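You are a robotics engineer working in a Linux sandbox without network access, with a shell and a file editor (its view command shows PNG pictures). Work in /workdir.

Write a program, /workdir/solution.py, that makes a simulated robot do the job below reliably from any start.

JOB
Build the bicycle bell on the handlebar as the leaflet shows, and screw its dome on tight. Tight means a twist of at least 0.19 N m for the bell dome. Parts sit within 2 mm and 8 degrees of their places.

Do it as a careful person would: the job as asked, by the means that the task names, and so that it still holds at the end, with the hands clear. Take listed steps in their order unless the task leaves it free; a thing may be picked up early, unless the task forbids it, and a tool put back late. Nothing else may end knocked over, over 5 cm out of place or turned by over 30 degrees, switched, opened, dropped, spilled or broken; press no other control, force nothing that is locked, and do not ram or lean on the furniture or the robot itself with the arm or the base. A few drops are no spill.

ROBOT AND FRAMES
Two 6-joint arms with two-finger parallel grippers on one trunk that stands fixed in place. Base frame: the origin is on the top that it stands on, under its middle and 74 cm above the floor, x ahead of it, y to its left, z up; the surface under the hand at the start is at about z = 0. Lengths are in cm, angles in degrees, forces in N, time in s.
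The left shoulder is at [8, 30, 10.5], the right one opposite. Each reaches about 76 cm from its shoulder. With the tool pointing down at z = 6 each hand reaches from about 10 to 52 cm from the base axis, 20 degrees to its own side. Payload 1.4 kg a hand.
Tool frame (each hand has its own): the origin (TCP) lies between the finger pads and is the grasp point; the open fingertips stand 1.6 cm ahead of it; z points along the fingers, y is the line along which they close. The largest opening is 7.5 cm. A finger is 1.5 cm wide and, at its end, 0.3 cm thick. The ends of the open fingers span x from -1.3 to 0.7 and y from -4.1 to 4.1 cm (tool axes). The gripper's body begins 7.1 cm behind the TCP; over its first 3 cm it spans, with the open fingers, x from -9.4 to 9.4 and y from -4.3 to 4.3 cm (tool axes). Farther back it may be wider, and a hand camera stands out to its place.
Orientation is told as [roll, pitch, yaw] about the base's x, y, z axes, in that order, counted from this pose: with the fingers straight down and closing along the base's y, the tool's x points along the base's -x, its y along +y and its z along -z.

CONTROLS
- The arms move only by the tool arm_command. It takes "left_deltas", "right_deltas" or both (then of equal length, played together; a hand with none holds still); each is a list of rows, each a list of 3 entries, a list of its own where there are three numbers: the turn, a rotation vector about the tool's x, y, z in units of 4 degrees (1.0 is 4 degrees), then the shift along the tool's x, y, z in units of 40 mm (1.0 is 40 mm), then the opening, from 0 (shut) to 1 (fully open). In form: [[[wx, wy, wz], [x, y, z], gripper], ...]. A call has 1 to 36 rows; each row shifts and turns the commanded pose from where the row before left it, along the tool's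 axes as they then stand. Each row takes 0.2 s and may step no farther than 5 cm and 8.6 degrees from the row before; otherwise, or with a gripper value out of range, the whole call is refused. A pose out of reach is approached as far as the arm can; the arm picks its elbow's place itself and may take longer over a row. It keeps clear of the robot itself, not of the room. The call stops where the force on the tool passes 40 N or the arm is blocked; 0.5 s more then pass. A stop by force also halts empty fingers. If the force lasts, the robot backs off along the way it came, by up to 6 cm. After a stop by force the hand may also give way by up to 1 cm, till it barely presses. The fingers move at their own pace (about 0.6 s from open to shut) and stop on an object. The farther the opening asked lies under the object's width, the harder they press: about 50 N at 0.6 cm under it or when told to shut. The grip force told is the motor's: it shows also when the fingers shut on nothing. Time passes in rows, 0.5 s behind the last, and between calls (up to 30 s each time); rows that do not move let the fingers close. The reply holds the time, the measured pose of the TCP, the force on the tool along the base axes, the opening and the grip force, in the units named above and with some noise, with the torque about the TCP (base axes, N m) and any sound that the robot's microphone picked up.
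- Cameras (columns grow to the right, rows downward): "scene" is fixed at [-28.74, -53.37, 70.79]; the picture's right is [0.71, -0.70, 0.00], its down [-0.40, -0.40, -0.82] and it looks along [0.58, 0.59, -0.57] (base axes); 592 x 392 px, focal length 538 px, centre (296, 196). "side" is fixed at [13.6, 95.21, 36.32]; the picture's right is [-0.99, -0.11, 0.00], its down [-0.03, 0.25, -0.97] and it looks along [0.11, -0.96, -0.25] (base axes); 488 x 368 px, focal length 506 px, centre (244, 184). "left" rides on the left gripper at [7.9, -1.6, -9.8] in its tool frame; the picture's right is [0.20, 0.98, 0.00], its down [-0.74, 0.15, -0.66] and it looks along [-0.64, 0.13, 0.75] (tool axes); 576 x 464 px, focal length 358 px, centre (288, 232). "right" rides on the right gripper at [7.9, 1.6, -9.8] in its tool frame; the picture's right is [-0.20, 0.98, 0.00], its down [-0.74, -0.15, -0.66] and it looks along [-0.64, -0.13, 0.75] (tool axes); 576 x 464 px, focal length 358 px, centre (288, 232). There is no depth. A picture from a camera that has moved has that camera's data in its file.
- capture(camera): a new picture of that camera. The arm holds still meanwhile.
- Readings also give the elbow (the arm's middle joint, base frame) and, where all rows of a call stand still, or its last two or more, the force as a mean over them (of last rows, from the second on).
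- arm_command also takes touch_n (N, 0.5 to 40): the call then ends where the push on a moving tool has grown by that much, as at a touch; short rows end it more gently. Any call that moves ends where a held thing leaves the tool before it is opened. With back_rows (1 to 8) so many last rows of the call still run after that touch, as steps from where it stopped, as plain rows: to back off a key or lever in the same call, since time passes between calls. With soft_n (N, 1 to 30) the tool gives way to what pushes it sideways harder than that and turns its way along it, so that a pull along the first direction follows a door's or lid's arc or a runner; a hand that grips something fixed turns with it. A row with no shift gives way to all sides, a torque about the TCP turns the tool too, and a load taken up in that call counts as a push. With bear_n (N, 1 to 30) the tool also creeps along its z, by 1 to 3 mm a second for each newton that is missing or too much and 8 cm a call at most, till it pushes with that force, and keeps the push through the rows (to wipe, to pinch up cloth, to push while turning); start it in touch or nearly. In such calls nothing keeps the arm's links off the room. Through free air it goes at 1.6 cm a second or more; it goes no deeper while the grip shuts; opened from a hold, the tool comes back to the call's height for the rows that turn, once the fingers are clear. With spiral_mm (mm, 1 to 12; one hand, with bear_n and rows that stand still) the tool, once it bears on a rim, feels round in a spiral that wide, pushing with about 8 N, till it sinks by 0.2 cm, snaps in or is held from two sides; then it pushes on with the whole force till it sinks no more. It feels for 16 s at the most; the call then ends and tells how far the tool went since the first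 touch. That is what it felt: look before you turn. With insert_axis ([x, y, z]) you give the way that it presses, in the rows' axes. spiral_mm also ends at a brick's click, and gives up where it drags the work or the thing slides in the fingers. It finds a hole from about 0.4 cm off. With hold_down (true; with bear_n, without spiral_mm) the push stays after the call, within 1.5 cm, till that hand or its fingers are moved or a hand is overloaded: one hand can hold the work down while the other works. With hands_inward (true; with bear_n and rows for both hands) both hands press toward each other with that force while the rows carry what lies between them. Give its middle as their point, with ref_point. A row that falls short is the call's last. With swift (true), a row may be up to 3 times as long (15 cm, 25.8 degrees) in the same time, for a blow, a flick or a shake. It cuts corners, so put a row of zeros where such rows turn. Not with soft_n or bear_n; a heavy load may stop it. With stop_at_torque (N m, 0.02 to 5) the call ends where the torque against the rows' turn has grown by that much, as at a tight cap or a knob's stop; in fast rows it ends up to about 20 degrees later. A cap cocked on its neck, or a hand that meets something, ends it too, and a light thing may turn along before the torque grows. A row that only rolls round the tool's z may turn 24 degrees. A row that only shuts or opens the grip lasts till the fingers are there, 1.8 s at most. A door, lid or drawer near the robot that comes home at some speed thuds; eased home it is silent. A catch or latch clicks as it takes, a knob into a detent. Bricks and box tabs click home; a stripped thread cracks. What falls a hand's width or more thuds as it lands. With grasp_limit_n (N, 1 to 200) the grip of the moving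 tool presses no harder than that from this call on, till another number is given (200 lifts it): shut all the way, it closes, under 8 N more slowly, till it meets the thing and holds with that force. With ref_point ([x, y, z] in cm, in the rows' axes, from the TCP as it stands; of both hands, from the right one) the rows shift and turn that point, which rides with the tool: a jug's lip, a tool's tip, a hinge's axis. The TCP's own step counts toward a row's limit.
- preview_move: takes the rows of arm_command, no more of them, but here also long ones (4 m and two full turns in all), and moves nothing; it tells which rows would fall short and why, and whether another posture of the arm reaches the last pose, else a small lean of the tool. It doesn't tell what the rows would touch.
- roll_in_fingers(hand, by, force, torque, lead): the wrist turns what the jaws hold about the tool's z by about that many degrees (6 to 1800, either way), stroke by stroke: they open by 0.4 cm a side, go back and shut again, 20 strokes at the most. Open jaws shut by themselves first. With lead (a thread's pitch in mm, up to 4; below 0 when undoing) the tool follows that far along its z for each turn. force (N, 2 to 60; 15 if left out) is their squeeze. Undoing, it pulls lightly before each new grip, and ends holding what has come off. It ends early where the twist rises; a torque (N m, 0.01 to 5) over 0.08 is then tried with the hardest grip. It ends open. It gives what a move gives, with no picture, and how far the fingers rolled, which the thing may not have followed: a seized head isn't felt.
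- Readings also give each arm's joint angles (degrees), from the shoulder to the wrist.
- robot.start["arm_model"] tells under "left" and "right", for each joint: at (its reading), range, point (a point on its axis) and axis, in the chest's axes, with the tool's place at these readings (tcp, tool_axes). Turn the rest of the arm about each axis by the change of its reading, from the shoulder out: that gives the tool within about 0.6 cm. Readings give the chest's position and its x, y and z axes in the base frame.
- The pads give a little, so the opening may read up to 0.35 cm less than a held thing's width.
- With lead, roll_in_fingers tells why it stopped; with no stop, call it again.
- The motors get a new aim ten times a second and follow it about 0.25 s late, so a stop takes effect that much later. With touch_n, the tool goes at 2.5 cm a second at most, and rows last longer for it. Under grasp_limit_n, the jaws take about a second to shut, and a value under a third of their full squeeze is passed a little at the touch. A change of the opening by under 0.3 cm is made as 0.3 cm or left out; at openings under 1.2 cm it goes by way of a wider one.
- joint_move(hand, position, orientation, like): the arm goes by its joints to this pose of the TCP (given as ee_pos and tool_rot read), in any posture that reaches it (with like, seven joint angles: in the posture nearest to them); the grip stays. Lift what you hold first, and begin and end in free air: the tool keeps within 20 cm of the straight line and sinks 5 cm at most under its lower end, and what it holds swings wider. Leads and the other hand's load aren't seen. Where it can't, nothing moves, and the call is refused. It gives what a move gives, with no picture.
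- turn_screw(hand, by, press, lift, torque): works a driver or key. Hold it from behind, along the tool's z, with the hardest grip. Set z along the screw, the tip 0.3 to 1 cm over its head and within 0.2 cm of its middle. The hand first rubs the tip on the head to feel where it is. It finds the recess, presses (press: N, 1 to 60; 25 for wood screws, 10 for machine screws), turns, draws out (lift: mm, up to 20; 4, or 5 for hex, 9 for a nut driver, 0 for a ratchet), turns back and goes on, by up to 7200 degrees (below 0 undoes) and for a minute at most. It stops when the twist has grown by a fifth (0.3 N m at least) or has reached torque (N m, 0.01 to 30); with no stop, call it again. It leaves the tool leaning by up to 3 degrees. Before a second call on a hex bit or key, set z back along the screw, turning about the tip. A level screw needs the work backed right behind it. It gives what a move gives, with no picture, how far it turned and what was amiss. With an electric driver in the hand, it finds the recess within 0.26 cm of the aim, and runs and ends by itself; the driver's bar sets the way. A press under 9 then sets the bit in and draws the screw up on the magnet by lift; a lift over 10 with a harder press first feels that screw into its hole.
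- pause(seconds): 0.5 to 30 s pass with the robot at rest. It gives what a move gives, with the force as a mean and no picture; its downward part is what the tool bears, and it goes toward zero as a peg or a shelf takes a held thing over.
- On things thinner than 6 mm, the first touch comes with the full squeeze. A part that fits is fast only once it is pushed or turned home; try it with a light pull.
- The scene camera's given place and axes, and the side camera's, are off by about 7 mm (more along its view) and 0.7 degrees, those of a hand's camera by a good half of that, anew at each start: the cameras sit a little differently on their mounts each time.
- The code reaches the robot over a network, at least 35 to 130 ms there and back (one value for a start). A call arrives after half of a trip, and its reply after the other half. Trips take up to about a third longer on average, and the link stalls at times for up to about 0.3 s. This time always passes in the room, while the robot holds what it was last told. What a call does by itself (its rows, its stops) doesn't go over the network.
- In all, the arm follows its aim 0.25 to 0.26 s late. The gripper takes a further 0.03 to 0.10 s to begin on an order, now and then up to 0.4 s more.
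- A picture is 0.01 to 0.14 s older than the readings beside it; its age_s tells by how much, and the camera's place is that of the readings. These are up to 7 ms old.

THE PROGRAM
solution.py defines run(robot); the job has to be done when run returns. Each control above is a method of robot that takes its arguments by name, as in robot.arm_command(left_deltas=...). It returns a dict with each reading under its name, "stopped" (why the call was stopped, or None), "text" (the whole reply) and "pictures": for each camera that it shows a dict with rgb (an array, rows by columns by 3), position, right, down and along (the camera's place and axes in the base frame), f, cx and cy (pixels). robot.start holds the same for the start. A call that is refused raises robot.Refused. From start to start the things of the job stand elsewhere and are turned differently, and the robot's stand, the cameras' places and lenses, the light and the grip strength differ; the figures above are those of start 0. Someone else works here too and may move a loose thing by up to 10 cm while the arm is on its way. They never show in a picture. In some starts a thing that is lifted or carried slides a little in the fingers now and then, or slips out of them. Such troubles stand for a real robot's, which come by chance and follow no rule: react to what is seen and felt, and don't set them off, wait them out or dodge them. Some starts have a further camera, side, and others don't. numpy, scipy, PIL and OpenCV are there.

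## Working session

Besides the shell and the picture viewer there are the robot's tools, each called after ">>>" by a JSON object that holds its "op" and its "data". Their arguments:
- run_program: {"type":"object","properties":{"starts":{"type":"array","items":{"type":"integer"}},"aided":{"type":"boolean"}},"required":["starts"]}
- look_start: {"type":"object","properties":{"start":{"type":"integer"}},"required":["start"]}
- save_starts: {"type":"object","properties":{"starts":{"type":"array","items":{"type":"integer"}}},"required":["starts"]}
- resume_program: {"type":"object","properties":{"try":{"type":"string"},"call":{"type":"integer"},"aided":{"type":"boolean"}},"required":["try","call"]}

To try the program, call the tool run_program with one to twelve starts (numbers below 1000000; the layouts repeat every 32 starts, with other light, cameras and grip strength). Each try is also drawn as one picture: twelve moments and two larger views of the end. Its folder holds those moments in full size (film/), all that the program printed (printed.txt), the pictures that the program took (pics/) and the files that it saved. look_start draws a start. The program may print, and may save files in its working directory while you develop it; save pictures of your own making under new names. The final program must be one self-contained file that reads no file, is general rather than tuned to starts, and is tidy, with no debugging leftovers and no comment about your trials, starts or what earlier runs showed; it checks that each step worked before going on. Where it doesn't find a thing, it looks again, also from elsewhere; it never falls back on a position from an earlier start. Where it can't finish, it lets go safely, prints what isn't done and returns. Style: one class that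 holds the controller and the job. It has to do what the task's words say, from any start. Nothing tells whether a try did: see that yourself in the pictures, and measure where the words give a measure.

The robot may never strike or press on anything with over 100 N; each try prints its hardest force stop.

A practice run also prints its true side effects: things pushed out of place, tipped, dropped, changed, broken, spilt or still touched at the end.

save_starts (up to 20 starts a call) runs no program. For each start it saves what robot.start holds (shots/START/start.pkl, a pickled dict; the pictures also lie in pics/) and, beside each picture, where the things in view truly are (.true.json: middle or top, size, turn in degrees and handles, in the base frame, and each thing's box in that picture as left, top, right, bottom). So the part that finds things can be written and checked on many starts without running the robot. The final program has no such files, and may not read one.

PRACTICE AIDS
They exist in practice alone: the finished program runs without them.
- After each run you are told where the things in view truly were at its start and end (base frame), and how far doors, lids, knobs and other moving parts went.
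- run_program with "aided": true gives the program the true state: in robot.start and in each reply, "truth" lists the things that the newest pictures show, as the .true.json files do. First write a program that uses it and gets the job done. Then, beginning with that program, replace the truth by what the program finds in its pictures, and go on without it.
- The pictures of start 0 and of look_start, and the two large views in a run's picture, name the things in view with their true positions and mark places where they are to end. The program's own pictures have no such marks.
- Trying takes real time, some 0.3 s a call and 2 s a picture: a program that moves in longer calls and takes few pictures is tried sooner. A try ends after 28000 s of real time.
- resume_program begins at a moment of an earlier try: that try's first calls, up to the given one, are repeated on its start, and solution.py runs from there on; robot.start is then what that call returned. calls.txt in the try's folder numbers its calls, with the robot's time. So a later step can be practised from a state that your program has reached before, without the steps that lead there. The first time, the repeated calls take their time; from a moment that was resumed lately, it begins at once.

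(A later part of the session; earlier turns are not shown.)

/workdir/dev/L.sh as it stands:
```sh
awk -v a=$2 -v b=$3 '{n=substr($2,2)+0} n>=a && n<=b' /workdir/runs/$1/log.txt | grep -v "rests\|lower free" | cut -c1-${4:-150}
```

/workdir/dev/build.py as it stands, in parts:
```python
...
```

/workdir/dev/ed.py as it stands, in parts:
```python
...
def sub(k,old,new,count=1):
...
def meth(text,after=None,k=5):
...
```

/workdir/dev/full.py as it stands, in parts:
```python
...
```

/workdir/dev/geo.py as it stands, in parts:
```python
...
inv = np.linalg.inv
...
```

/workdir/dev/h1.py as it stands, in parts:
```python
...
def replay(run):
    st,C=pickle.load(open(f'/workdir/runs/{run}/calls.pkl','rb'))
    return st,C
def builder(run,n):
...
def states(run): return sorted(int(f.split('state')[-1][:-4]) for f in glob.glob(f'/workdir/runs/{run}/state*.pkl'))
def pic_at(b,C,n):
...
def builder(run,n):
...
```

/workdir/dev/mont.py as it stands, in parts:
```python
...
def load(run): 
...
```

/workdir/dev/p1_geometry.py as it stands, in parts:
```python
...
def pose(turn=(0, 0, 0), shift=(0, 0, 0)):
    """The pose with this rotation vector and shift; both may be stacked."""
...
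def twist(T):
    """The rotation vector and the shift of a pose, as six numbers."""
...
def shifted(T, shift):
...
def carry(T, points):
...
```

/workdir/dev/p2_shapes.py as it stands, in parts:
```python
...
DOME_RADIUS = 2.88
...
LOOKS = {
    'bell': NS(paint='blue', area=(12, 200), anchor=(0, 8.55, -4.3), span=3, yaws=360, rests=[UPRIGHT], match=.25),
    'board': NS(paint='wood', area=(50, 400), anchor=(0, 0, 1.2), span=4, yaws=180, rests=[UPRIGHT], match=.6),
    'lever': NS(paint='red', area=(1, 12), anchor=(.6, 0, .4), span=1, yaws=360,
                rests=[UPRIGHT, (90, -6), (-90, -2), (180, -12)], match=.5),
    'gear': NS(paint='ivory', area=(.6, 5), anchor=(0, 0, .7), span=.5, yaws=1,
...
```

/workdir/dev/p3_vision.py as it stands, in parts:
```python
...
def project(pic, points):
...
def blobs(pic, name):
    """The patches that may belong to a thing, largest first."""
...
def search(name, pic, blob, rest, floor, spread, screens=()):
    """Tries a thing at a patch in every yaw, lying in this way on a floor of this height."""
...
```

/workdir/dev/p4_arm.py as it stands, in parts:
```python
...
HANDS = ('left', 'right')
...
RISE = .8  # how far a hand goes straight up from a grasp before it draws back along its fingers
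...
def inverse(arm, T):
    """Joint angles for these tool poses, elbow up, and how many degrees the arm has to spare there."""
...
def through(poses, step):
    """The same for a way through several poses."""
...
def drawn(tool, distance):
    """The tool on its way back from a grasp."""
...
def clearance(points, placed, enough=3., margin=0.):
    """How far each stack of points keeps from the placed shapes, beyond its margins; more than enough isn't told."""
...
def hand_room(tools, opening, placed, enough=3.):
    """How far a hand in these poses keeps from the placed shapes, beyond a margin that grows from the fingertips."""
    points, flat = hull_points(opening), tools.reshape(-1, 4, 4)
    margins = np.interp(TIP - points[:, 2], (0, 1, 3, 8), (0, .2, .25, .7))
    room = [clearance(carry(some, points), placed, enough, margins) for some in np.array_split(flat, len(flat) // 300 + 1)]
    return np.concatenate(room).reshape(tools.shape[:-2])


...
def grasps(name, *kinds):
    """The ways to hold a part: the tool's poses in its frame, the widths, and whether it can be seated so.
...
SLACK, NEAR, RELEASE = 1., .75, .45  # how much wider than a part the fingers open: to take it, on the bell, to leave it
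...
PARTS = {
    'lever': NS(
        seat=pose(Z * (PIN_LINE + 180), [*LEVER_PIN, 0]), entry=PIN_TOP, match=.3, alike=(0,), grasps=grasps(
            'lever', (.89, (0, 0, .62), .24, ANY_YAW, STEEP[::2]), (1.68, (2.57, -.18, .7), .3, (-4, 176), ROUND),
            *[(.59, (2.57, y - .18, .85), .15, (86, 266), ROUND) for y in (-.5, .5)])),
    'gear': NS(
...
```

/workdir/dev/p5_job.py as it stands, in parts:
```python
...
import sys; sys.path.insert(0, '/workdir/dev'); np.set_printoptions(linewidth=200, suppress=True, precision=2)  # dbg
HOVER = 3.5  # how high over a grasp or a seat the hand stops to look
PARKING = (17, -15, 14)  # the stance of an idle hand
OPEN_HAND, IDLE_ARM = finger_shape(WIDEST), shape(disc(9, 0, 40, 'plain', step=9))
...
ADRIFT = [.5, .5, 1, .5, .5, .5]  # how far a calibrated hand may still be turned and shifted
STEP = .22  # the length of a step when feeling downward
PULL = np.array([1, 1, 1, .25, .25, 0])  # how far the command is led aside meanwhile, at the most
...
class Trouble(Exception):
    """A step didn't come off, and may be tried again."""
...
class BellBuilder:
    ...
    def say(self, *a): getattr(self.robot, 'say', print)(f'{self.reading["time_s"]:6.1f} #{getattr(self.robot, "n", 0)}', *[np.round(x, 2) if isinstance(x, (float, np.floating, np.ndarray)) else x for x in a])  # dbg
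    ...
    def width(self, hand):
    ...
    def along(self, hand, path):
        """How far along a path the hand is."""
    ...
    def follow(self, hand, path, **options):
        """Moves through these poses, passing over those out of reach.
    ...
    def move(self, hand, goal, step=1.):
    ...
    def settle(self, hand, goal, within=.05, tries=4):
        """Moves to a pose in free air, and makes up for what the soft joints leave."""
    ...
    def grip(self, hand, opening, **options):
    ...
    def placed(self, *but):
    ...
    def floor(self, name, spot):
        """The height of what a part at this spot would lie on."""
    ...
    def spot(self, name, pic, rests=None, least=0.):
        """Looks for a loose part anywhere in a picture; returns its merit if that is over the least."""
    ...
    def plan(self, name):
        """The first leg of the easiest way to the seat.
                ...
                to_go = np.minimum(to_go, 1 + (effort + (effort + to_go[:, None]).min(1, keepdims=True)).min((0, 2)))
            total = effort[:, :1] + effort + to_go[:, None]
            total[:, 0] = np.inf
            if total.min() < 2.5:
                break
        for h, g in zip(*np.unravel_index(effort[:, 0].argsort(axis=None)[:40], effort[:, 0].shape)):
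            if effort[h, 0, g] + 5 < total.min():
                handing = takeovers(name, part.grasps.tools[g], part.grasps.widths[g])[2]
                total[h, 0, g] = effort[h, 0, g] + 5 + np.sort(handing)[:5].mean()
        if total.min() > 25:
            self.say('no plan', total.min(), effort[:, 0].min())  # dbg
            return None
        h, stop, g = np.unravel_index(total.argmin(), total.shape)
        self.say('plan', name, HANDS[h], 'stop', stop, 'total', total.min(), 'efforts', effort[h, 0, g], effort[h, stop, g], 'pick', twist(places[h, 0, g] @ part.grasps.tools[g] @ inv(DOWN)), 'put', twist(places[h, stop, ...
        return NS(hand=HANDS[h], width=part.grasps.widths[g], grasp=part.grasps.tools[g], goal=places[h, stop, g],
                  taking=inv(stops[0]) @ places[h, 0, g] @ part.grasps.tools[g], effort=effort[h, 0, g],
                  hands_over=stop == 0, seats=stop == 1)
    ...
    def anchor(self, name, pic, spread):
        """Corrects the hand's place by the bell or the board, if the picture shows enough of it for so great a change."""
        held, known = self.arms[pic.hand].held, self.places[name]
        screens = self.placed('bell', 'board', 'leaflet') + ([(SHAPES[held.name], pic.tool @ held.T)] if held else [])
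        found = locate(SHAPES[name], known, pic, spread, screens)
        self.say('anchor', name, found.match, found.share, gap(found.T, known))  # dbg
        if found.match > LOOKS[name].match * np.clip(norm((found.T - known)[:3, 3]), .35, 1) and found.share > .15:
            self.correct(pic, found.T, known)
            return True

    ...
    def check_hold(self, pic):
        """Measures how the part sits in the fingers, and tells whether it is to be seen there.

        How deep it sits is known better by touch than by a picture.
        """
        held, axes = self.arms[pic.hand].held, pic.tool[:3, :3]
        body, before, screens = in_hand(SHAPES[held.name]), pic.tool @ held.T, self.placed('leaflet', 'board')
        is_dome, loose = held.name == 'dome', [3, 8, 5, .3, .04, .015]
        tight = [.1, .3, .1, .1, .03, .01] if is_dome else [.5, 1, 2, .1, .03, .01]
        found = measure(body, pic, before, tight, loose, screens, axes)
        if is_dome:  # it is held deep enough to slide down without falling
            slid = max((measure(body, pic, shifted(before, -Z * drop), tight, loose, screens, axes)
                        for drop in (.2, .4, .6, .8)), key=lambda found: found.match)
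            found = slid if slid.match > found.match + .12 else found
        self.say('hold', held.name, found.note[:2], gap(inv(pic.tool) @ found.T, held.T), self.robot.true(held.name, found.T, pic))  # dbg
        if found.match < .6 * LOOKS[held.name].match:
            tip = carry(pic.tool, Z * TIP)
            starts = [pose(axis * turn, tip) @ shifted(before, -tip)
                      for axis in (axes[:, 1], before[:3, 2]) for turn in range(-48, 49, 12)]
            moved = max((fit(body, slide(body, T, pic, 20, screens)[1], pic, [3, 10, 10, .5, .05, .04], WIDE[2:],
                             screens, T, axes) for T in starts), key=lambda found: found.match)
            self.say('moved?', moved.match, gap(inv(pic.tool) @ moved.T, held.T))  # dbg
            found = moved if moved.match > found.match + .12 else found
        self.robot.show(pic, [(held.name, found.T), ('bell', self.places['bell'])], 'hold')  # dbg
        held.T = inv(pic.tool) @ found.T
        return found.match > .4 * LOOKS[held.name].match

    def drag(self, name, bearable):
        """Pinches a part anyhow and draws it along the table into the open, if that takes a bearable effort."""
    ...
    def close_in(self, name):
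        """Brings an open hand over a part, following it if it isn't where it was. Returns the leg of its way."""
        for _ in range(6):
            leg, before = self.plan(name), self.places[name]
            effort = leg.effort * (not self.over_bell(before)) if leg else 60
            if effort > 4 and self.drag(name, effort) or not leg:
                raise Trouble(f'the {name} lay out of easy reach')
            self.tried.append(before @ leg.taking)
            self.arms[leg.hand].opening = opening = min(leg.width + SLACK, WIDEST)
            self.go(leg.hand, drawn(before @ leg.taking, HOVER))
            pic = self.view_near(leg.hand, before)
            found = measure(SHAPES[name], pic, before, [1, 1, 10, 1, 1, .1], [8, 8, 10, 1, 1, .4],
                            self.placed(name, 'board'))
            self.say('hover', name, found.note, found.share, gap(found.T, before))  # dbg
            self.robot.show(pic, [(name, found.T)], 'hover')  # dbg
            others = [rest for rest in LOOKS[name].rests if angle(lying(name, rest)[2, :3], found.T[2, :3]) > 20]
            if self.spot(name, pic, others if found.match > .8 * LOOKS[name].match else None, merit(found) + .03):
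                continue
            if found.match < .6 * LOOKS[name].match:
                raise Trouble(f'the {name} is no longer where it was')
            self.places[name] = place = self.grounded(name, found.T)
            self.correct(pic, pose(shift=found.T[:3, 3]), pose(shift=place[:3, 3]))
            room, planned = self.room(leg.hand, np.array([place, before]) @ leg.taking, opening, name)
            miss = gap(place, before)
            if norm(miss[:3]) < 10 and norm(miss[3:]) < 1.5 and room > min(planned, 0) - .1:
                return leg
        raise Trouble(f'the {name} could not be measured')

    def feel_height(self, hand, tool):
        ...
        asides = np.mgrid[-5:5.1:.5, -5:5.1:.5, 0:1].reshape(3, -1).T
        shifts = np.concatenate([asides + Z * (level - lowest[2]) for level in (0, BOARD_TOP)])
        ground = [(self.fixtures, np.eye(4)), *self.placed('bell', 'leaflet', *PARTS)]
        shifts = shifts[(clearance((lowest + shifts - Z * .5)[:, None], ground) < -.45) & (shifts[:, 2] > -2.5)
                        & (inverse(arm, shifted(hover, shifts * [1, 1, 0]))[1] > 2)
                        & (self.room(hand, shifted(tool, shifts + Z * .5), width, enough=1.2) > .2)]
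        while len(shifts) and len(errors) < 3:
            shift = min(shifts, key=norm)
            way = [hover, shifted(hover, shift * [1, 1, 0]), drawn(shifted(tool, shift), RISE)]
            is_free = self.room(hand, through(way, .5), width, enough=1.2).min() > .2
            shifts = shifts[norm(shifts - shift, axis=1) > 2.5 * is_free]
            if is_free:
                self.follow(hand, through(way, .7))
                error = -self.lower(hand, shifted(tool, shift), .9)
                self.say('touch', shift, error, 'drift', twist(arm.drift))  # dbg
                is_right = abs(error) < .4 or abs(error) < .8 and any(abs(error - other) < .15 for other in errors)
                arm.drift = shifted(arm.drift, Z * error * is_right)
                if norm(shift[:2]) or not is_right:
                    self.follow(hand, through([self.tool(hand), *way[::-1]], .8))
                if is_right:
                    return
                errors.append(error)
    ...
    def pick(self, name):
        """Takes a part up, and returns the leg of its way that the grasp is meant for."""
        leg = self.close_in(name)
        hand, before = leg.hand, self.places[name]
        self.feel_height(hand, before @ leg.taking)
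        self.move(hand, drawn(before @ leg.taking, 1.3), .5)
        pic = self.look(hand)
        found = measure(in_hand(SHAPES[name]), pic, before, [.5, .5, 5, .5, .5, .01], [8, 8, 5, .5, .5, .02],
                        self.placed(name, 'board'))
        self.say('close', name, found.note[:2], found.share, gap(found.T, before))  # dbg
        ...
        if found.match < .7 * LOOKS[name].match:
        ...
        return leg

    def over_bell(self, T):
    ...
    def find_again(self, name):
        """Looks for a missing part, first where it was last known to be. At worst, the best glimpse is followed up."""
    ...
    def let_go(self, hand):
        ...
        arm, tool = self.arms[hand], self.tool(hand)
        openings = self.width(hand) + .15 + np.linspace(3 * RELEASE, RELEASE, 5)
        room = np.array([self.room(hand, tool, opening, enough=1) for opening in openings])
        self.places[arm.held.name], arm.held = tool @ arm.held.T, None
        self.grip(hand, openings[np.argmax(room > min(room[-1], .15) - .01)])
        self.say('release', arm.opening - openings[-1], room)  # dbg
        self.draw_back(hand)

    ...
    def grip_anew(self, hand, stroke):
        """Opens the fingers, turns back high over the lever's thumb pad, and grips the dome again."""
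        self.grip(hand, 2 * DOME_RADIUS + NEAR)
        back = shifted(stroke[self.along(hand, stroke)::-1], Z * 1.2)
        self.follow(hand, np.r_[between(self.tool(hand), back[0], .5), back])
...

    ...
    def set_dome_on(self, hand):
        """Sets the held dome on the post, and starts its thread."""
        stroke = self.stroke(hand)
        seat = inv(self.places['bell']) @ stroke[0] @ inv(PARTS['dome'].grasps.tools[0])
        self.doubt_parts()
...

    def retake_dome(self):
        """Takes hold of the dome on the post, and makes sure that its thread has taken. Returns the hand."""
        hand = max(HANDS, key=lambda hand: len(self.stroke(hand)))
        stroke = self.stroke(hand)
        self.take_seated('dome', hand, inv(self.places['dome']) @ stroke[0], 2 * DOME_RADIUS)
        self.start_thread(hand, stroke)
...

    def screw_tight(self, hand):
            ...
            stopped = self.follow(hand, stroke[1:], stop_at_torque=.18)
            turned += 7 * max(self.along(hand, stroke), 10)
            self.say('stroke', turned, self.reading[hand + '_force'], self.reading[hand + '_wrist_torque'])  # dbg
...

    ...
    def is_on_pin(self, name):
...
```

```bash
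cd /workdir/dev; mkdir -p bak040; cp p?_*.py bak040/; cat > ed45.py <<'EOF'
from ed import *
sub(5,"""            way = [hover, shifted(hover, shift * [1, 1, 0]), drawn(shifted(tool, shift), RISE)]
""","""            way = [hover, *shifted(np.array([hover, drawn(tool, CLOSE)]), shift * [1, 1, 0]),
                   drawn(shifted(tool, shift), RISE)]
""")
sub(5,"""                self.follow(hand, through(way, .7))
                error =""","""                self.follow(hand, through(way[:3], .7))
                self.settle(hand, way[2], .12, 3)
                self.move(hand, way[3], .4)
                error =""")
sub(5,"self.move(hand, drawn(before @ leg.taking, 1.3), .5)","self.move(hand, drawn(before @ leg.taking, CLOSE), .5)")
sub(5,"""HOVER = 3.5  # how high over a grasp or a seat the hand stops to look
""","""HOVER, CLOSE = 3.5, 1.3  # how high over a grasp or a seat the hand stops to look
""")
sub(5,"""        for _ in range(6):
            leg, before = self.plan(name), self.places[name]
            effort = leg.effort * (not self.over_bell(before)) if leg else 60
            if effort > 4 and self.drag(name, effort) or not leg:
""","""        for looks in range(6):
            leg, before = self.plan(name), self.places[name]
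            effort = leg.effort * (not self.over_bell(before)) if leg else 60
            if effort > 4 and not looks:
                self.last_known[name] = self.places.pop(name)
                self.find_again(name)
                continue
            if effort > 4 and self.drag(name, effort) or not leg:
""")
sub(5,"""        if found.match > LOOKS[name].match * np.clip(norm((found.T - known)[:3, 3]), .35, 1) and found.share > .15:
""","""        enough = .06 if self.is_on_pin('dome') else .15
        if found.match > LOOKS[name].match * np.clip(norm((found.T - known)[:3, 3]), .35, 1) and found.share > enough:
""")
sub(5,"turned += 7 * max(self.along(hand, stroke), 10)","turned += 7 * max(self.along(hand, stroke), 4)")
sub(5,"total[h, 0, g] = effort[h, 0, g] + 5 + np.sort(handing)[:5].mean()","total[h, 0, g] = effort[h, 0, g] + 5 + 2 * np.sort(handing)[:5].mean() ** 2")
sub(5,"""        openings = self.width(hand) + .15 + np.linspace(3 * RELEASE, RELEASE, 5)
        room = np.array([self.room(hand, tool, opening, enough=1) for opening in openings])
""","""        openings = self.width(hand) + .15 + np.linspace(RELEASE, 3 * RELEASE, 5)
        room = np.minimum.accumulate([self.room(hand, tool, opening, enough=1) for opening in openings])
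""")
sub(5,"""        self.grip(hand, openings[np.argmax(room > min(room[-1], .15) - .01)])
        self.say('release', arm.opening - openings[-1], room)  # dbg""","""        self.grip(hand, openings[room > np.clip(room[0], .08, .15) - .01].max(initial=openings[0]))
        self.say('release', arm.opening - openings[0], room)  # dbg""")
sub(5,"""                        for drop in (.2, .4, .6, .8)), key=lambda found: found.match)
            found = slid if slid.match > found.match + .12 else found
""","""                        for drop in (.2, .4, .6, .8, 1)), key=lambda found: found.match)
            found = slid if slid.match > found.match + .12 * (self.width(pic.hand) > held.width - .1) else found
""")
sub(4,"""    room = [clearance(carry(some, points), placed, enough, margins) for some in np.array_split(flat, len(flat) // 300 + 1)]
""","""    batches = np.array_split(flat, len(flat) // 100 + 1)
    room = [clearance(carry(batch, points), placed, enough, margins) for batch in batches]
""")
meth('''
    def stroke(self, hand, from_above=False):
        """The hand's poses on the dome, clockwise, over the longest arc that it can turn.

        If it is to come from above, the arc begins where the arm reaches high enough for that.
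        """
        arm, dome = self.arms[hand], PARTS['dome']
        tools = self.places['bell'] @ pose(np.outer(range(360, -360, -7), Z)) @ dome.seat @ dome.grasps.tools[0]
        low, lifted, high = (inverse(arm, shifted(tools, Z * height))[1] for height in (0, LIFT, HOVER))
        free = (np.minimum(low, lifted) > 4) & (self.room(hand, tools, 2 * DOME_RADIUS + NEAR, *PARTS) > 0)
        k = max(np.split(np.arange(len(tools)), np.flatnonzero(~free)), key=len)[1:]
        return tools[k[from_above * np.r_[np.minimum(high[k], 4), -90].argmax():]]
''')
sub(5,"back = shifted(stroke[self.along(hand, stroke)::-1], Z * 1.2)","back = shifted(stroke[self.along(hand, stroke)::-1], Z * LIFT)")
sub(5,"""STEP = .22""","""LIFT = 1.2  # how much higher the hand turns back on the dome, so as to pass the lever's thumb pad
STEP = .22""")
sub(5,'''"""Opens the fingers, turns back high over the lever's thumb pad, and grips the dome again."""''','''"""Opens the fingers, turns back, and grips the dome again."""''')
sub(5,"""        stroke = self.stroke(hand)
        seat = inv(""","""        stroke = self.stroke(hand, True)
        if len(stroke) < 5:
            raise Trouble(f'the {hand} hand cannot turn the dome')
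        seat = inv(""")
sub(5,"""        hand = max(HANDS, key=lambda hand: len(self.stroke(hand)))
        stroke = self.stroke(hand)
""","""        hand = max(HANDS, key=lambda hand: len(self.stroke(hand, True)))
        stroke = self.stroke(hand, True)
""")
EOF
python ed45.py; python build.py; cat > g23.py <<'EOF'
from h1 import *
for run in ('040_start309','040_start301','040_start289','040_start298','040_start290'):
    b=builder(run,states(run)[-1])
    print(run,[(len(b.stroke(h)),len(b.stroke(h,True))) for h in HANDS])
EOF
./py g23.py; cat lib.py | head -20
```

```text
1929 lines
040_start309 [(34, 34), (16, 16)]
040_start301 [(34, 34), (0, 0)]
040_start289 [(35, 35), (35, 35)]
040_start298 [(9, 9), (35, 35)]
040_start290 [(1, 1), (35, 35)]
import sys,pickle,glob,time
sys.path.insert(0,'/workdir/dev')
for _f in sorted(glob.glob('/workdir/dev/p[0-9]_*.py')): exec(compile(open(_f).read(),_f,'exec'))
from mont import load,mont
from geo import overlay
from truth import truth,start
np.set_printoptions(linewidth=200,suppress=True,precision=2)
```

```bash
cd /workdir/dev; rm -f ../runs/03[789]_*/state*.pkl ../runs/040_start{289,290,298,300,305}/state*.pkl; rm -rf ../runs/02*/pics ../runs/03[0-6]*/pics; du -sh ../runs
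```

```text
17G	../runs
```

>>> {"op": "run_program", "data": {"starts": [302,307,310,312,313,314,315,316,317,318,319,329], "aided": true}}

```text
start 302: the program ran to its end; ended at 808 s after 552 calls; force stops 0; side effects: none; picture: runs/041_start302/film.png
truly, at the start (base frame, cm): thumb lever middle [40.5, 7.8, 0.7], turned -150.0 degrees; gear middle [31.8, 22.4, 2.0], turned -120.0 degrees; bridge middle [23.1, 18.7, 2.2], turned -120.0 degrees; striker middle [25.7, 0.4, 0.7], turned 23.0 degrees; bell dome middle [22.3, -14.5, 1.3], turned -40.0 degrees; bell parts board middle [27.3, 20.4, 1.1], turned -120.0 degrees; bell leaflet middle [61.8, 8.5, 13.3], turned -88.0 degrees
truly, at the end (base frame, cm): thumb lever middle [28.1, -6.8, 7.9], turned -91.0 degrees; gear middle [30.5, -4.7, 7.6], turned -136.0 degrees; bridge middle [29.5, -5.5, 8.3], turned -137.0 degrees; striker middle [30.4, -6.0, 8.4], turned 90.0 degrees; bell dome middle [30.5, -6.0, 9.1], turned -16.0 degrees; bell parts board middle [27.2, 20.4, 1.1], turned -120.0 degrees; white plug middle [11.2, 75.1, 0.6], turned 0.0 degrees
   [53 arm_command] STOP stopped in row 6 (left hand): the held thing left the tool; the commanded pose is now the measured one []
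 106.7 #53 TROUBLE the lever has slipped out of the fingers
   [99 arm_command] STOP stopped in row 6 (right hand): the held thing left the tool; the commanded pose is now the measured one []
 187.8 #99 TROUBLE the lever has slipped out of the fingers

start 307: the program ran to its end; ended at 671 s after 416 calls; force stops 0; side effects: none; picture: runs/041_start307/film.png
truly, at the start (base frame, cm): thumb lever middle [24.1, 9.4, 0.7], turned 164.0 degrees; gear middle [51.9, 28.7, 2.0], turned -137.0 degrees; bridge middle [42.5, 27.8, 2.2], turned -137.0 degrees; striker middle [51.4, 38.9, 0.7], turned -47.0 degrees; bell dome middle [9.4, 12.5, 1.3], turned -99.0 degrees; bell parts board middle [47.0, 28.2, 1.1], turned -137.0 degrees; bell leaflet middle [70.1, 6.3, 13.3], turned -141.0 degrees
truly, at the end (base frame, cm): thumb lever middle [29.2, 10.7, 7.9], turned -133.0 degrees; striker middle [31.4, 9.6, 8.4], turned 44.0 degrees; bell dome middle [31.5, 9.5, 9.1], turned -5.0 degrees; bell parts board middle [46.9, 28.2, 1.1], turned -136.0 degrees

start 310: the program ran to its end; ended at 557 s after 397 calls; force stops 0; side effects: none; picture: runs/041_start310/film.png
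truly, at the start (base frame, cm): thumb lever middle [20.6, 8.4, 0.7], turned 173.0 degrees; gear middle [34.3, 22.5, 2.0], turned -82.0 degrees; bridge middle [29.6, 14.3, 2.2], turned -82.0 degrees; striker middle [42.9, 10.5, 0.7], turned -40.0 degrees; bell dome middle [27.8, -26.3, 1.3], turned -31.0 degrees; bell parts board middle [31.9, 18.1, 1.1], turned -82.0 degrees; bell leaflet middle [59.2, 12.5, 13.3], turned -96.0 degrees
truly, at the end (base frame, cm): thumb lever middle [28.1, -6.8, 7.9], turned -89.0 degrees; gear middle [30.5, -4.6, 7.6], turned -118.0 degrees; bridge middle [29.6, -5.5, 8.3], turned -136.0 degrees; striker middle [30.5, -6.0, 8.4], turned -91.0 degrees; bell dome middle [30.5, -6.0, 9.1], turned 74.0 degrees; bell parts board middle [31.8, 18.1, 1.1], turned -82.0 degrees; bell leaflet middle [59.2, 12.5, 13.3], turned -96.0 degrees; blue plug middle [20.2, 75.0, 0.8], turned 0.0 degrees

start 312: the program ran to its end; ended at 600 s after 404 calls; force stops 0; side effects: none; picture: runs/041_start312/film.png
truly, at the start (base frame, cm): thumb lever middle [20.1, -6.0, 0.7], turned -113.0 degrees; gear middle [18.4, 15.0, 2.0], turned -100.0 degrees; bridge middle [11.4, 8.7, 2.2], turned -100.0 degrees; striker middle [29.3, -3.1, 0.7], turned -91.0 degrees; bell dome middle [15.8, -15.9, 1.3], turned 31.0 degrees; bell leaflet middle [48.0, 7.8, 13.3], turned -102.0 degrees; bell parts board middle [14.8, 11.6, 1.1], turned -100.0 degrees
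truly, at the end (base frame, cm): thumb lever middle [23.1, -6.7, 7.9], turned -90.0 degrees; gear middle [25.5, -4.6, 7.6], turned 99.0 degrees; bridge middle [24.6, -5.5, 8.3], turned -137.0 degrees; striker middle [25.5, -6.0, 8.4], turned -89.0 degrees; bell dome middle [25.5, -6.0, 9.1], turned -172.0 degrees; bell parts board middle [14.8, 11.6, 1.1], turned -100.0 degrees; bell leaflet middle [48.0, 7.8, 13.3], turned -102.0 degrees; blue plug middle [15.2, 75.0, 0.8], turned 0.0 degrees

start 313: the program ran to its end; ended at 631 s after 398 calls; force stops 0; side effects: none; picture: runs/041_start313/film.png
truly, at the start (base frame, cm): thumb lever middle [14.7, 10.1, 0.7], turned 82.0 degrees; gear middle [28.5, 11.5, 2.0], turned -90.0 degrees; bridge middle [22.7, 4.0, 2.2], turned -90.0 degrees; striker middle [34.6, 15.6, 0.7], turned 137.0 degrees; bell dome middle [22.3, -48.6, 1.3], turned -160.0 degrees; bell leaflet middle [48.7, 5.4, 13.3], turned -92.0 degrees; bell parts board middle [25.5, 7.5, 1.1], turned -90.0 degrees; blue plug middle [15.2, 65.0, 0.8], turned 0.0 degrees
truly, at the end (base frame, cm): thumb lever middle [23.1, -16.8, 7.9], turned -91.0 degrees; gear middle [25.5, -14.7, 7.6], turned 12.0 degrees; bridge middle [24.5, -15.5, 8.3], turned 43.0 degrees; striker middle [25.5, -16.0, 8.4], turned 90.0 degrees; bell dome middle [25.5, -16.0, 9.1], turned -33.0 degrees; bell parts board middle [25.5, 7.4, 1.1], turned -90.0 degrees; white plug middle [6.2, 65.1, 0.6], turned 0.0 degrees; bell leaflet middle [48.7, 5.4, 13.3], turned -92.0 degrees

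start 314: the program ran to its end; ended at 683 s after 460 calls; force stops 0; side effects: none; picture: runs/041_start314/film.png
truly, at the start (base frame, cm): thumb lever middle [26.2, 18.3, 0.7], turned -70.0 degrees; gear middle [24.0, 12.1, 2.0], turned -98.0 degrees; bridge middle [17.2, 5.4, 2.2], turned -98.0 degrees; striker middle [20.5, -14.2, 0.7], turned -58.0 degrees; bell dome middle [20.8, -35.1, 1.3], turned -75.0 degrees; bell leaflet middle [51.7, 11.5, 13.3], turned -86.0 degrees; bell parts board middle [20.5, 8.5, 1.1], turned -98.0 degrees
truly, at the end (base frame, cm): thumb lever middle [28.1, -16.7, 7.9], turned -90.0 degrees; bridge middle [29.6, -15.5, 8.3], turned -137.0 degrees; striker middle [30.4, -16.0, 8.4], turned -90.0 degrees; bell dome middle [30.5, -16.0, 9.1], turned 134.0 degrees; bell parts board middle [20.5, 8.5, 1.1], turned -98.0 degrees; bell leaflet middle [51.7, 11.5, 13.3], turned -86.0 degrees

start 315: the program ran to its end; ended at 546 s after 375 calls; force stops 0; side effects: none; picture: runs/041_start315/film.png
truly, at the start (base frame, cm): thumb lever middle [17.1, -10.4, 0.7], turned 62.0 degrees; gear middle [18.9, 16.0, 2.0], turned -74.0 degrees; bridge middle [15.4, 7.2, 2.2], turned -74.0 degrees; striker middle [24.8, -12.8, 0.7], turned 109.0 degrees; bell dome middle [40.1, -24.8, 1.3], turned 9.0 degrees; bell leaflet middle [56.6, 11.6, 13.3], turned -84.0 degrees; bell parts board middle [17.1, 11.4, 1.1], turned -74.0 degrees
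truly, at the end (base frame, cm): thumb lever middle [28.1, -11.8, 7.9], turned -89.0 degrees; gear middle [30.5, -9.7, 7.6], turned 11.0 degrees; bridge middle [29.5, -10.5, 8.3], turned 43.0 degrees; striker middle [30.5, -11.0, 8.4], turned 90.0 degrees; bell dome middle [30.5, -11.0, 9.1], turned -110.0 degrees; bell parts board middle [17.1, 11.3, 1.1], turned -74.0 degrees; bell leaflet middle [56.6, 11.6, 13.3], turned -84.0 degrees
  77.0 #30 TROUBLE the lever is no longer where it was

start 316: the program ran to its end; ended at 560 s after 388 calls; force stops 0; side effects: none; picture: runs/041_start316/film.png
truly, at the start (base frame, cm): thumb lever middle [36.6, 1.7, 0.7], turned 175.0 degrees; gear middle [33.3, 24.1, 2.0], turned -117.0 degrees; bridge middle [24.7, 20.1, 2.2], turned -117.0 degrees; striker middle [19.5, 5.0, 0.7], turned 136.0 degrees; bell dome middle [35.9, -29.2, 1.3], turned 24.0 degrees; bell leaflet middle [55.7, 23.8, 13.3], turned -96.0 degrees; bell parts board middle [28.8, 21.9, 1.1], turned -117.0 degrees
truly, at the end (base frame, cm): thumb lever middle [28.1, -6.8, 7.9], turned -91.0 degrees; gear middle [30.5, -4.6, 7.6], turned 62.0 degrees; bridge middle [29.5, -5.5, 8.3], turned -137.0 degrees; striker middle [30.5, -6.0, 8.4], turned 90.0 degrees; bell dome middle [30.5, -6.0, 9.1], turned -80.0 degrees; bell parts board middle [28.8, 21.9, 1.1], turned -117.0 degrees; bell leaflet middle [55.7, 23.8, 13.3], turned -96.0 degrees; white plug middle [11.2, 75.1, 0.6], turned 0.0 degrees

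start 317: the program ran to its end; ended at 1096 s after 847 calls; force stops 0; side effects: none; picture: runs/041_start317/film.png
truly, at the start (base frame, cm): thumb lever middle [26.3, -28.4, 0.7], turned -100.0 degrees; gear middle [32.0, 13.1, 2.0], turned -114.0 degrees; bridge middle [23.6, 8.7, 2.2], turned -114.0 degrees; striker middle [25.7, 19.2, 1.9], turned 107.0 degrees; bell dome middle [24.1, -18.4, 1.3], turned -13.0 degrees; bell parts board middle [27.6, 10.7, 1.1], turned -114.0 degrees; bell leaflet middle [54.5, -0.5, 13.3], turned -83.0 degrees
truly, at the end (base frame, cm): thumb lever middle [28.1, -16.8, 7.9], turned -87.0 degrees; striker middle [30.4, -16.0, 8.4], turned 90.0 degrees; bell dome middle [30.5, -16.0, 9.1], turned 98.0 degrees; bell parts board middle [27.6, 10.7, 1.1], turned -114.0 degrees
 411.3 #323 TROUBLE the thread of the dome has not taken
 470.7 #366 TROUBLE the bridge is not on its pin
 527.0 #402 TROUBLE the lever is not on its pin

start 318: the program ran to its end; ended at 675 s after 453 calls; force stops 0; side effects: none; picture: runs/041_start318/film.png
truly, at the start (base frame, cm): thumb lever middle [31.8, 19.4, 0.7], turned -42.0 degrees; gear middle [33.7, 9.9, 2.0], turned -94.0 degrees; bridge middle [27.4, 2.8, 2.2], turned -94.0 degrees; striker middle [18.2, 4.7, 0.7], turned -113.0 degrees; bell dome middle [25.4, -31.8, 1.3], turned 59.0 degrees; bell leaflet middle [50.7, 9.2, 13.3], turned -89.0 degrees; bell parts board middle [30.5, 6.1, 1.1], turned -94.0 degrees
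truly, at the end (base frame, cm): thumb lever middle [28.1, -16.8, 7.9], turned -87.0 degrees; gear middle [30.5, -14.7, 7.6], turned -78.0 degrees; bridge middle [29.5, -15.5, 8.3], turned 42.0 degrees; striker middle [30.4, -16.0, 8.4], turned 90.0 degrees; bell dome middle [30.5, -16.0, 9.1], turned -39.0 degrees; bell parts board middle [30.5, 6.1, 1.1], turned -94.0 degrees; bell leaflet middle [50.7, 9.2, 13.3], turned -89.0 degrees

start 319: the program ran to its end; ended at 673 s after 451 calls; force stops 0; side effects: none; picture: runs/041_start319/film.png
truly, at the start (base frame, cm): thumb lever middle [23.4, 30.2, 0.7], turned 23.0 degrees; gear middle [33.3, 20.7, 2.0], turned -84.0 degrees; bridge middle [28.3, 12.7, 2.2], turned -84.0 degrees; striker middle [40.4, -9.8, 0.7], turned 36.0 degrees; bell dome middle [25.5, -15.5, 1.3], turned 86.0 degrees; bell leaflet middle [55.5, 20.5, 13.3], turned -77.0 degrees; bell parts board middle [30.8, 16.4, 1.1], turned -84.0 degrees
truly, at the end (base frame, cm): thumb lever middle [28.1, -6.8, 7.9], turned -88.0 degrees; gear middle [30.5, -4.6, 7.6], turned 95.0 degrees; bridge middle [29.5, -5.5, 8.3], turned -137.0 degrees; striker middle [30.5, -6.0, 8.4], turned 90.0 degrees; bell dome middle [30.5, -6.0, 9.1], turned 60.0 degrees; bell parts board middle [30.7, 16.5, 1.1], turned -84.0 degrees; bell leaflet middle [55.5, 20.5, 13.3], turned -77.0 degrees
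   [319 arm_command] STOP stopped in row 11 (right hand): the held thing left the tool; the commanded pose is now the measured one []
 413.8 #319 TROUBLE the dome has slipped out of the fingers

start 329: the program ran to its end; ended at 2113 s after 733 calls; force stops 0; side effects: none; picture: runs/041_start329/film.png
truly, at the start (base frame, cm): thumb lever middle [37.1, -1.9, 0.7], turned -112.0 degrees; gear middle [20.8, 17.8, 2.0], turned -99.0 degrees; bridge middle [13.9, 11.3, 2.2], turned -99.0 degrees; striker middle [14.4, 24.2, 0.8], turned -88.0 degrees; bell dome middle [19.1, -0.8, 1.3], turned 41.0 degrees; bell leaflet middle [56.4, 11.0, 13.3], turned -74.0 degrees; bell parts board middle [17.3, 14.3, 1.1], turned -99.0 degrees
truly, at the end (base frame, cm): thumb lever middle [28.1, -11.8, 7.9], turned -90.0 degrees; gear middle [30.5, -9.7, 7.6], turned -80.0 degrees; bridge middle [29.6, -10.5, 8.3], turned -137.0 degrees; striker middle [11.8, 25.5, 0.6], turned -82.0 degrees; bell dome middle [19.1, -0.8, 1.3], turned 41.0 degrees; bell parts board middle [16.7, 14.5, 1.1], turned -95.0 degrees; bell leaflet middle [56.4, 11.0, 13.3], turned -74.0 degrees
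 416.2 #259 TROUBLE the striker lay out of easy reach
   [282 arm_command] STOP stopped in row 1 (left hand): the held thing left the tool; the commanded pose is now the measured one []
 496.5 #284 TROUBLE the striker lay out of easy reach
 529.3 #297 TROUBLE the striker lay out of easy reach
 662.8 #334 TROUBLE the striker lay out of easy reach
 829.3 #381 TROUBLE the striker lay out of easy reach
 883.5 #397 TROUBLE the striker lay out of easy reach
 955.9 #418 TROUBLE the striker lay out of easy reach
1015.7 #434 TROUBLE the striker lay out of easy reach
1118.2 #461 TROUBLE the striker lay out of easy reach
1186.4 #481 TROUBLE the striker lay out of easy reach
1444.8 #552 TROUBLE the striker lay out of easy reach
1533.5 #576 TROUBLE the striker lay out of easy reach
1577.3 #588 TROUBLE the striker lay out of easy reach
1639.7 #604 TROUBLE the striker lay out of easy reach
1749.0 #635 TROUBLE the striker lay out of easy reach
1857.8 #666 TROUBLE the striker lay out of easy reach
1911.2 #682 TROUBLE the striker lay out of easy reach
2010.5 #710 TROUBLE the striker lay out of easy reach
2089.5 #730 TROUBLE the striker lay out of easy reach
Stopped: the striker lay out of easy reach. Still to do: check the lever, check the gear, check the bridge, fit the striker, fit the dome.
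```

```bash
cd /workdir/dev; cat > trk.py <<'EOF'
# python trk.py RUN [name] : where the parts truly were, when changed (aided runs); without name only the last
import pickle,sys,numpy as np
for run in sys.argv[1].split(','):
  st,C=pickle.load(open(f'/workdir/runs/{run}/calls.pkl','rb'));last={}
  for i,(n,kw,o) in enumerate(C):
    for t in o.get('truth') or []:
        v=[round(x,1) for x in t['centre']],t.get('tilt'),t.get('turn',t.get('yaw'))
        if sys.argv[2:] and sys.argv[2] in t['name'] and (t['name'] not in last or np.abs(np.subtract(v[0],last[t['name']][1][0])).max()>.25 or abs(v[1]-last[t['name']][1][1])>8): print(i+1,v)
        elif sys.argv[2:] and t['name'] in last: continue
        last[t['name']]=i+1,v
  if not sys.argv[2:]: print(run,len(C),{k:v for k,v in last.items() if k in('gear','bridge','striker','thumb lever')})
EOF
python trk.py 041_start307,041_start314,041_start317; python trk.py 041_start329 striker | head -20;  sh L.sh 041_start329 225 340 190 | grep -v "rests\|lower\|anchor bell\|inspect\|== check" | head -60
```

```text
041_start307 416 {'thumb lever': (416, ([29.2, 10.7, 7.9], 4, -133.0)), 'gear': (416, ([32.4, 10.5, 7.6], 0, -16.0)), 'bridge': (416, ([31.1, 10.6, 8.3], 2, 178.0)), 'striker': (416, ([31.4, 9.6, 8.4], 0, 44.0))}
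041_start314 460 {'thumb lever': (460, ([28.1, -16.7, 7.9], 5, -90.0)), 'gear': (460, ([30.5, -14.7, 7.6], 0, 10.0)), 'bridge': (460, ([29.6, -15.5, 8.3], 2, -137.0)), 'striker': (460, ([30.4, -16.0, 8.4], 0, -90.0))}
041_start317 847 {'thumb lever': (847, ([28.1, -16.8, 7.9], 5, -87.0)), 'gear': (847, ([30.5, -14.6, 7.6], 0, -119.0)), 'bridge': (847, ([29.5, -15.5, 8.3], 2, 43.0)), 'striker': (847, ([30.4, -16.0, 8.4], 0, 90.0))}
1 ([14.4, 24.2, 0.8], 8, -88.0)
250 ([13.7, 24.4, 0.8], 37, -97.0)
257 ([12.7, 24.5, 0.6], 90, -104.0)
282 ([11.8, 25.5, 0.6], 84, -82.0)
 348.1 #226 hold bridge [0.76 0.85] [-1.46  6.03 -0.17 -0.05 -0.01  0.  ] TRUE dz 0.05 free -0.03 tilt 1
 348.1 #226 line up 3.3 [ 5.63  3.66 -0.49  0.27  0.02 -0.02]
 350.4 #229 hold bridge [0.82 0.83] [-0.03  0.4   0.09  0.   -0.    0.  ] TRUE dz 0.07 free -0.04 tilt 7
 350.4 #229 line up 3.3 [ 0.34  0.75  0.02 -0.04  0.07  0.05]
 354.0 #233 hold bridge [0.71 0.72] [-0.    0.29 -0.1  -0.   -0.01  0.  ] TRUE dz 0.10 free 0.04 tilt 7
 354.0 #233 line up 1.68 [ 0.28  0.03 -0.1   0.05  0.02  0.09]
 359.8 #240 hold bridge [0.72 0.71] [-0.01 -0.17  0.01  0.01  0.   -0.  ] TRUE dz 0.01 free 0.13 tilt 8
 359.8 #240 home? [-0.53 -0.08  0.04  0.   -0.02 -0.2 ]
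 361.4 #241 release 0.9 [0.21 0.21 0.21 0.21 0.21]
 363.3 #244 == advance striker
 363.3 #244 no plan 25.74 15.12
 376.4 #246 spotted striker 0.48 1.0 [ 125.3  -125.13   -2.02   13.17   26.26    1.5 ]
 376.4 #246 no plan 3212.7 3207.58
 376.4 #246 drag striker 4.01 60 left 5.67 [6.76 1.81 0.  ] [-4.97 37.78 14.44 14.57 26.74  1.62]
 398.6 #249 anchor board 0.8 0.24 [-0.    0.    0.04 -0.34 -0.07 -0.02]
 411.3 #257 dragging 0.07 [ 0.05  0.03  0.01  0.1   0.02 -0.31]
 416.2 #259 TROUBLE the striker lay out of easy reach
 427.4 #265 spotted striker 0.53 1.0 [ 58.08 -71.86 -82.34  13.08  24.56   0.93]
 434.4 #270 == advance striker
 434.4 #270 no plan 3912.7 3890.75
 458.4 #274 spotted striker 0.51 0.81 [ 60.55 -70.79 -84.79  12.82  25.41   0.65]
 458.4 #274 no plan 538.88 516.92
 458.4 #274 drag striker 16.84 60 left 5.63 [7. 0. 0.] [ 0.   38.    0.   13.96 26.08  1.62]
 480.5 #277 anchor board 0.95 0.26 [-0.    0.   -0.09 -0.31  0.03 -0.01]
 491.6 #282 dragging 0.0 [-0.03 -0.95 -0.08  0.3   0.06 -0.43]
 496.5 #284 TROUBLE the striker lay out of easy reach
 503.0 #288 spotted striker 0.52 1.0 [ 66.52 -57.44 -63.43  12.1   25.97   0.88]
 509.8 #293 == advance striker
 509.8 #293 no plan 484.68 462.72
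 529.3 #297 spotted striker 0.5 1.0 [ 65.39 -53.06 -65.09  11.07  27.04   0.36]
 529.3 #297 no plan 32.18 10.22
 529.3 #297 drag striker 241.57 60 left 5.7 [7. 0. 0.] 
 529.3 #297 TROUBLE the striker lay out of easy reach
 555.1 #302 spotted striker 0.47 1.0 [ 72.22 -59.81 -64.73  12.22  26.1    0.44]
 563.0 #307 == advance striker
 563.0 #307 no plan inf inf
 596.1 #314 tight route [-0.9  -0.9  -0.9  -0.9  -0.9  -3.05 -0.9  -0.9  -0.9  -0.9  -0.9  -3.05] -1.05
 609.4 #318 tight route [-0.86 -0.86 -0.86 -0.86 -0.86 -3.01 -0.86 -0.86 -0.86 -0.86 -0.86 -3.01] -1.01
 662.8 #334 spotted striker 0.45 1.0 [ 61.77 -51.82 -64.49  11.14  26.47   0.59]
 662.8 #334 no plan 32.18 10.23
 662.8 #334 drag striker 68.04 60 left 5.57 [ 3.86 -1.04  0.  ] [  4.97  37.78 -14.44  11.59  25.49   2.3 ]
 662.8 #334 TROUBLE the striker lay out of easy reach
 680.8 #338 spotted striker 0.5 1.0 [ 62.43 -52.89 -65.07  11.39  26.35   0.69]
```

```bash
cd /workdir/dev; python full.py 041_start329:246,249,256,265,277,288; cat > g24.py <<'EOF'
from h1 import *
run='041_start329';st,C=replay(run);b=builder(run,244)
for n in (5,7,9,11,13,15,246):
  if C[n-1][0]!='capture': continue
  pic=pic_at(b,C,n);px=project(pic,np.array([14.4,24.2,1.2]))
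  print(n,px,[(bl.spot.round(1),round(bl.area,2)) for bl in blobs(pic,'striker')[:6]])
pic=pic_at(b,C,246)
for blob in blobs(pic,'striker')[:6]:
    if norm(blob.spot[:2]-[14.4,24.2])>4: continue
    for rest in LOOKS['striker'].rests:
        f=search('striker',pic,blob,rest,b.floor('striker',blob.spot),[4,4,15,2,2,.4],b.placed('striker','board'))
        print(blob.spot.round(1),rest,b.floor('striker',blob.spot),round(f.match,2),round(f.share,2),twist(f.T))
EOF
./py g24.py
```

```text
5 [ -452715.07 -7901374.89] [(array([63.2, 26.3,  1.2]), np.float64(1.91))]
7 [ 289.42 -289.05] [(array([18.8,  7.3,  1.2]), np.float64(0.18)), (array([22.3,  7.1,  1.2]), np.float64(0.12))]
9 [ 457.15 -377.01] [(array([ 37.9, -18.5,   1.2]), np.float64(1.06)), (array([ 35.3, -21.2,   1.2]), np.float64(0.9)), (array([22. ,  6.8,  1.2]), np.float64(0.6)), (array([18.2,  1.7,  1.2]), np.float64(0.51)), (array([23.6, 17.1,  1.2]), np.float64(0.37)), (array([12.9,  7.8,  1.2]), np.float64(0.25))]
11 [599.91  63.09] [(array([14.9, 18.9,  1.2]), np.float64(0.51)), (array([22.1,  6.7,  1.2]), np.float64(0.31)), (array([19.8, 11. ,  1.2]), np.float64(0.09)), (array([24. , 20.7,  1.2]), np.float64(0.06))]
13 [ -78.28 -124.61] [(array([ 31.1, -20.2,   1.2]), np.float64(1.19)), (array([ 28.6, -22.9,   1.2]), np.float64(0.93)), (array([12.1, 12.7,  1.2]), np.float64(0.88)), (array([20.1, 18.3,  1.2]), np.float64(0.09))]
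15 [ 41.04 121.02] [(array([13.8, 26.2,  1.2]), np.float64(2.15)), (array([13.7, 23.5,  1.2]), np.float64(1.9)), (array([ 30.1, -19. ,   1.2]), np.float64(1.89)), (array([ 27.5, -21.6,   1.2]), np.float64(1.67)), (array([22.3,  7.2,  1.2]), np.float64(0.58)), (array([24.2, 21.2,  1.2]), np.float64(0.46))]
246 [227.7  191.02] [(array([13.6, 23.5,  1.2]), np.float64(0.64)), (array([13.6, 26.2,  1.2]), np.float64(0.61)), (array([20.2, 19. ,  1.2]), np.float64(0.18)), (array([19.4, 11.1,  1.2]), np.float64(0.18)), (array([14.3, 18.9,  1.2]), np.float64(0.14)), (array([23.7, 21. ,  1.2]), np.float64(0.12))]
[13.6 23.5  1.2] (0, 0) 0.0 0.46 1.0 [ -4.07  -1.39 -89.08  13.45  24.78  -0.01]
[13.6 23.5  1.2] (0, 31) 0.0 0.31 1.0 [-31.56  16.76 116.18  13.9   22.94   0.22]
[13.6 23.5  1.2] (79, 0) 0.0 0.26 1.0 [ 50.9  -69.19 -80.66  14.22  25.5    0.08]
[13.6 23.5  1.2] (180, 0) 0.0 0.48 1.0 [ 124.82 -124.95   -0.75   13.19   25.98    1.42]
[13.6 26.2  1.2] (0, 0) 0.0 0.45 1.0 [-1.82  3.85 90.24 13.45 24.77 -0.01]
[13.6 26.2  1.2] (0, 31) 0.0 0.33 1.0 [-27.17  23.63 104.64  13.63  25.46   0.28]
[13.6 26.2  1.2] (79, 0) 0.0 0.25 0.96 [64.04 55.07 68.85 11.95 25.94  0.24]
[13.6 26.2  1.2] (180, 0) 0.0 0.51 0.44 [ 126.8  -126.47   -0.77   13.05   29.03    1.54]
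```

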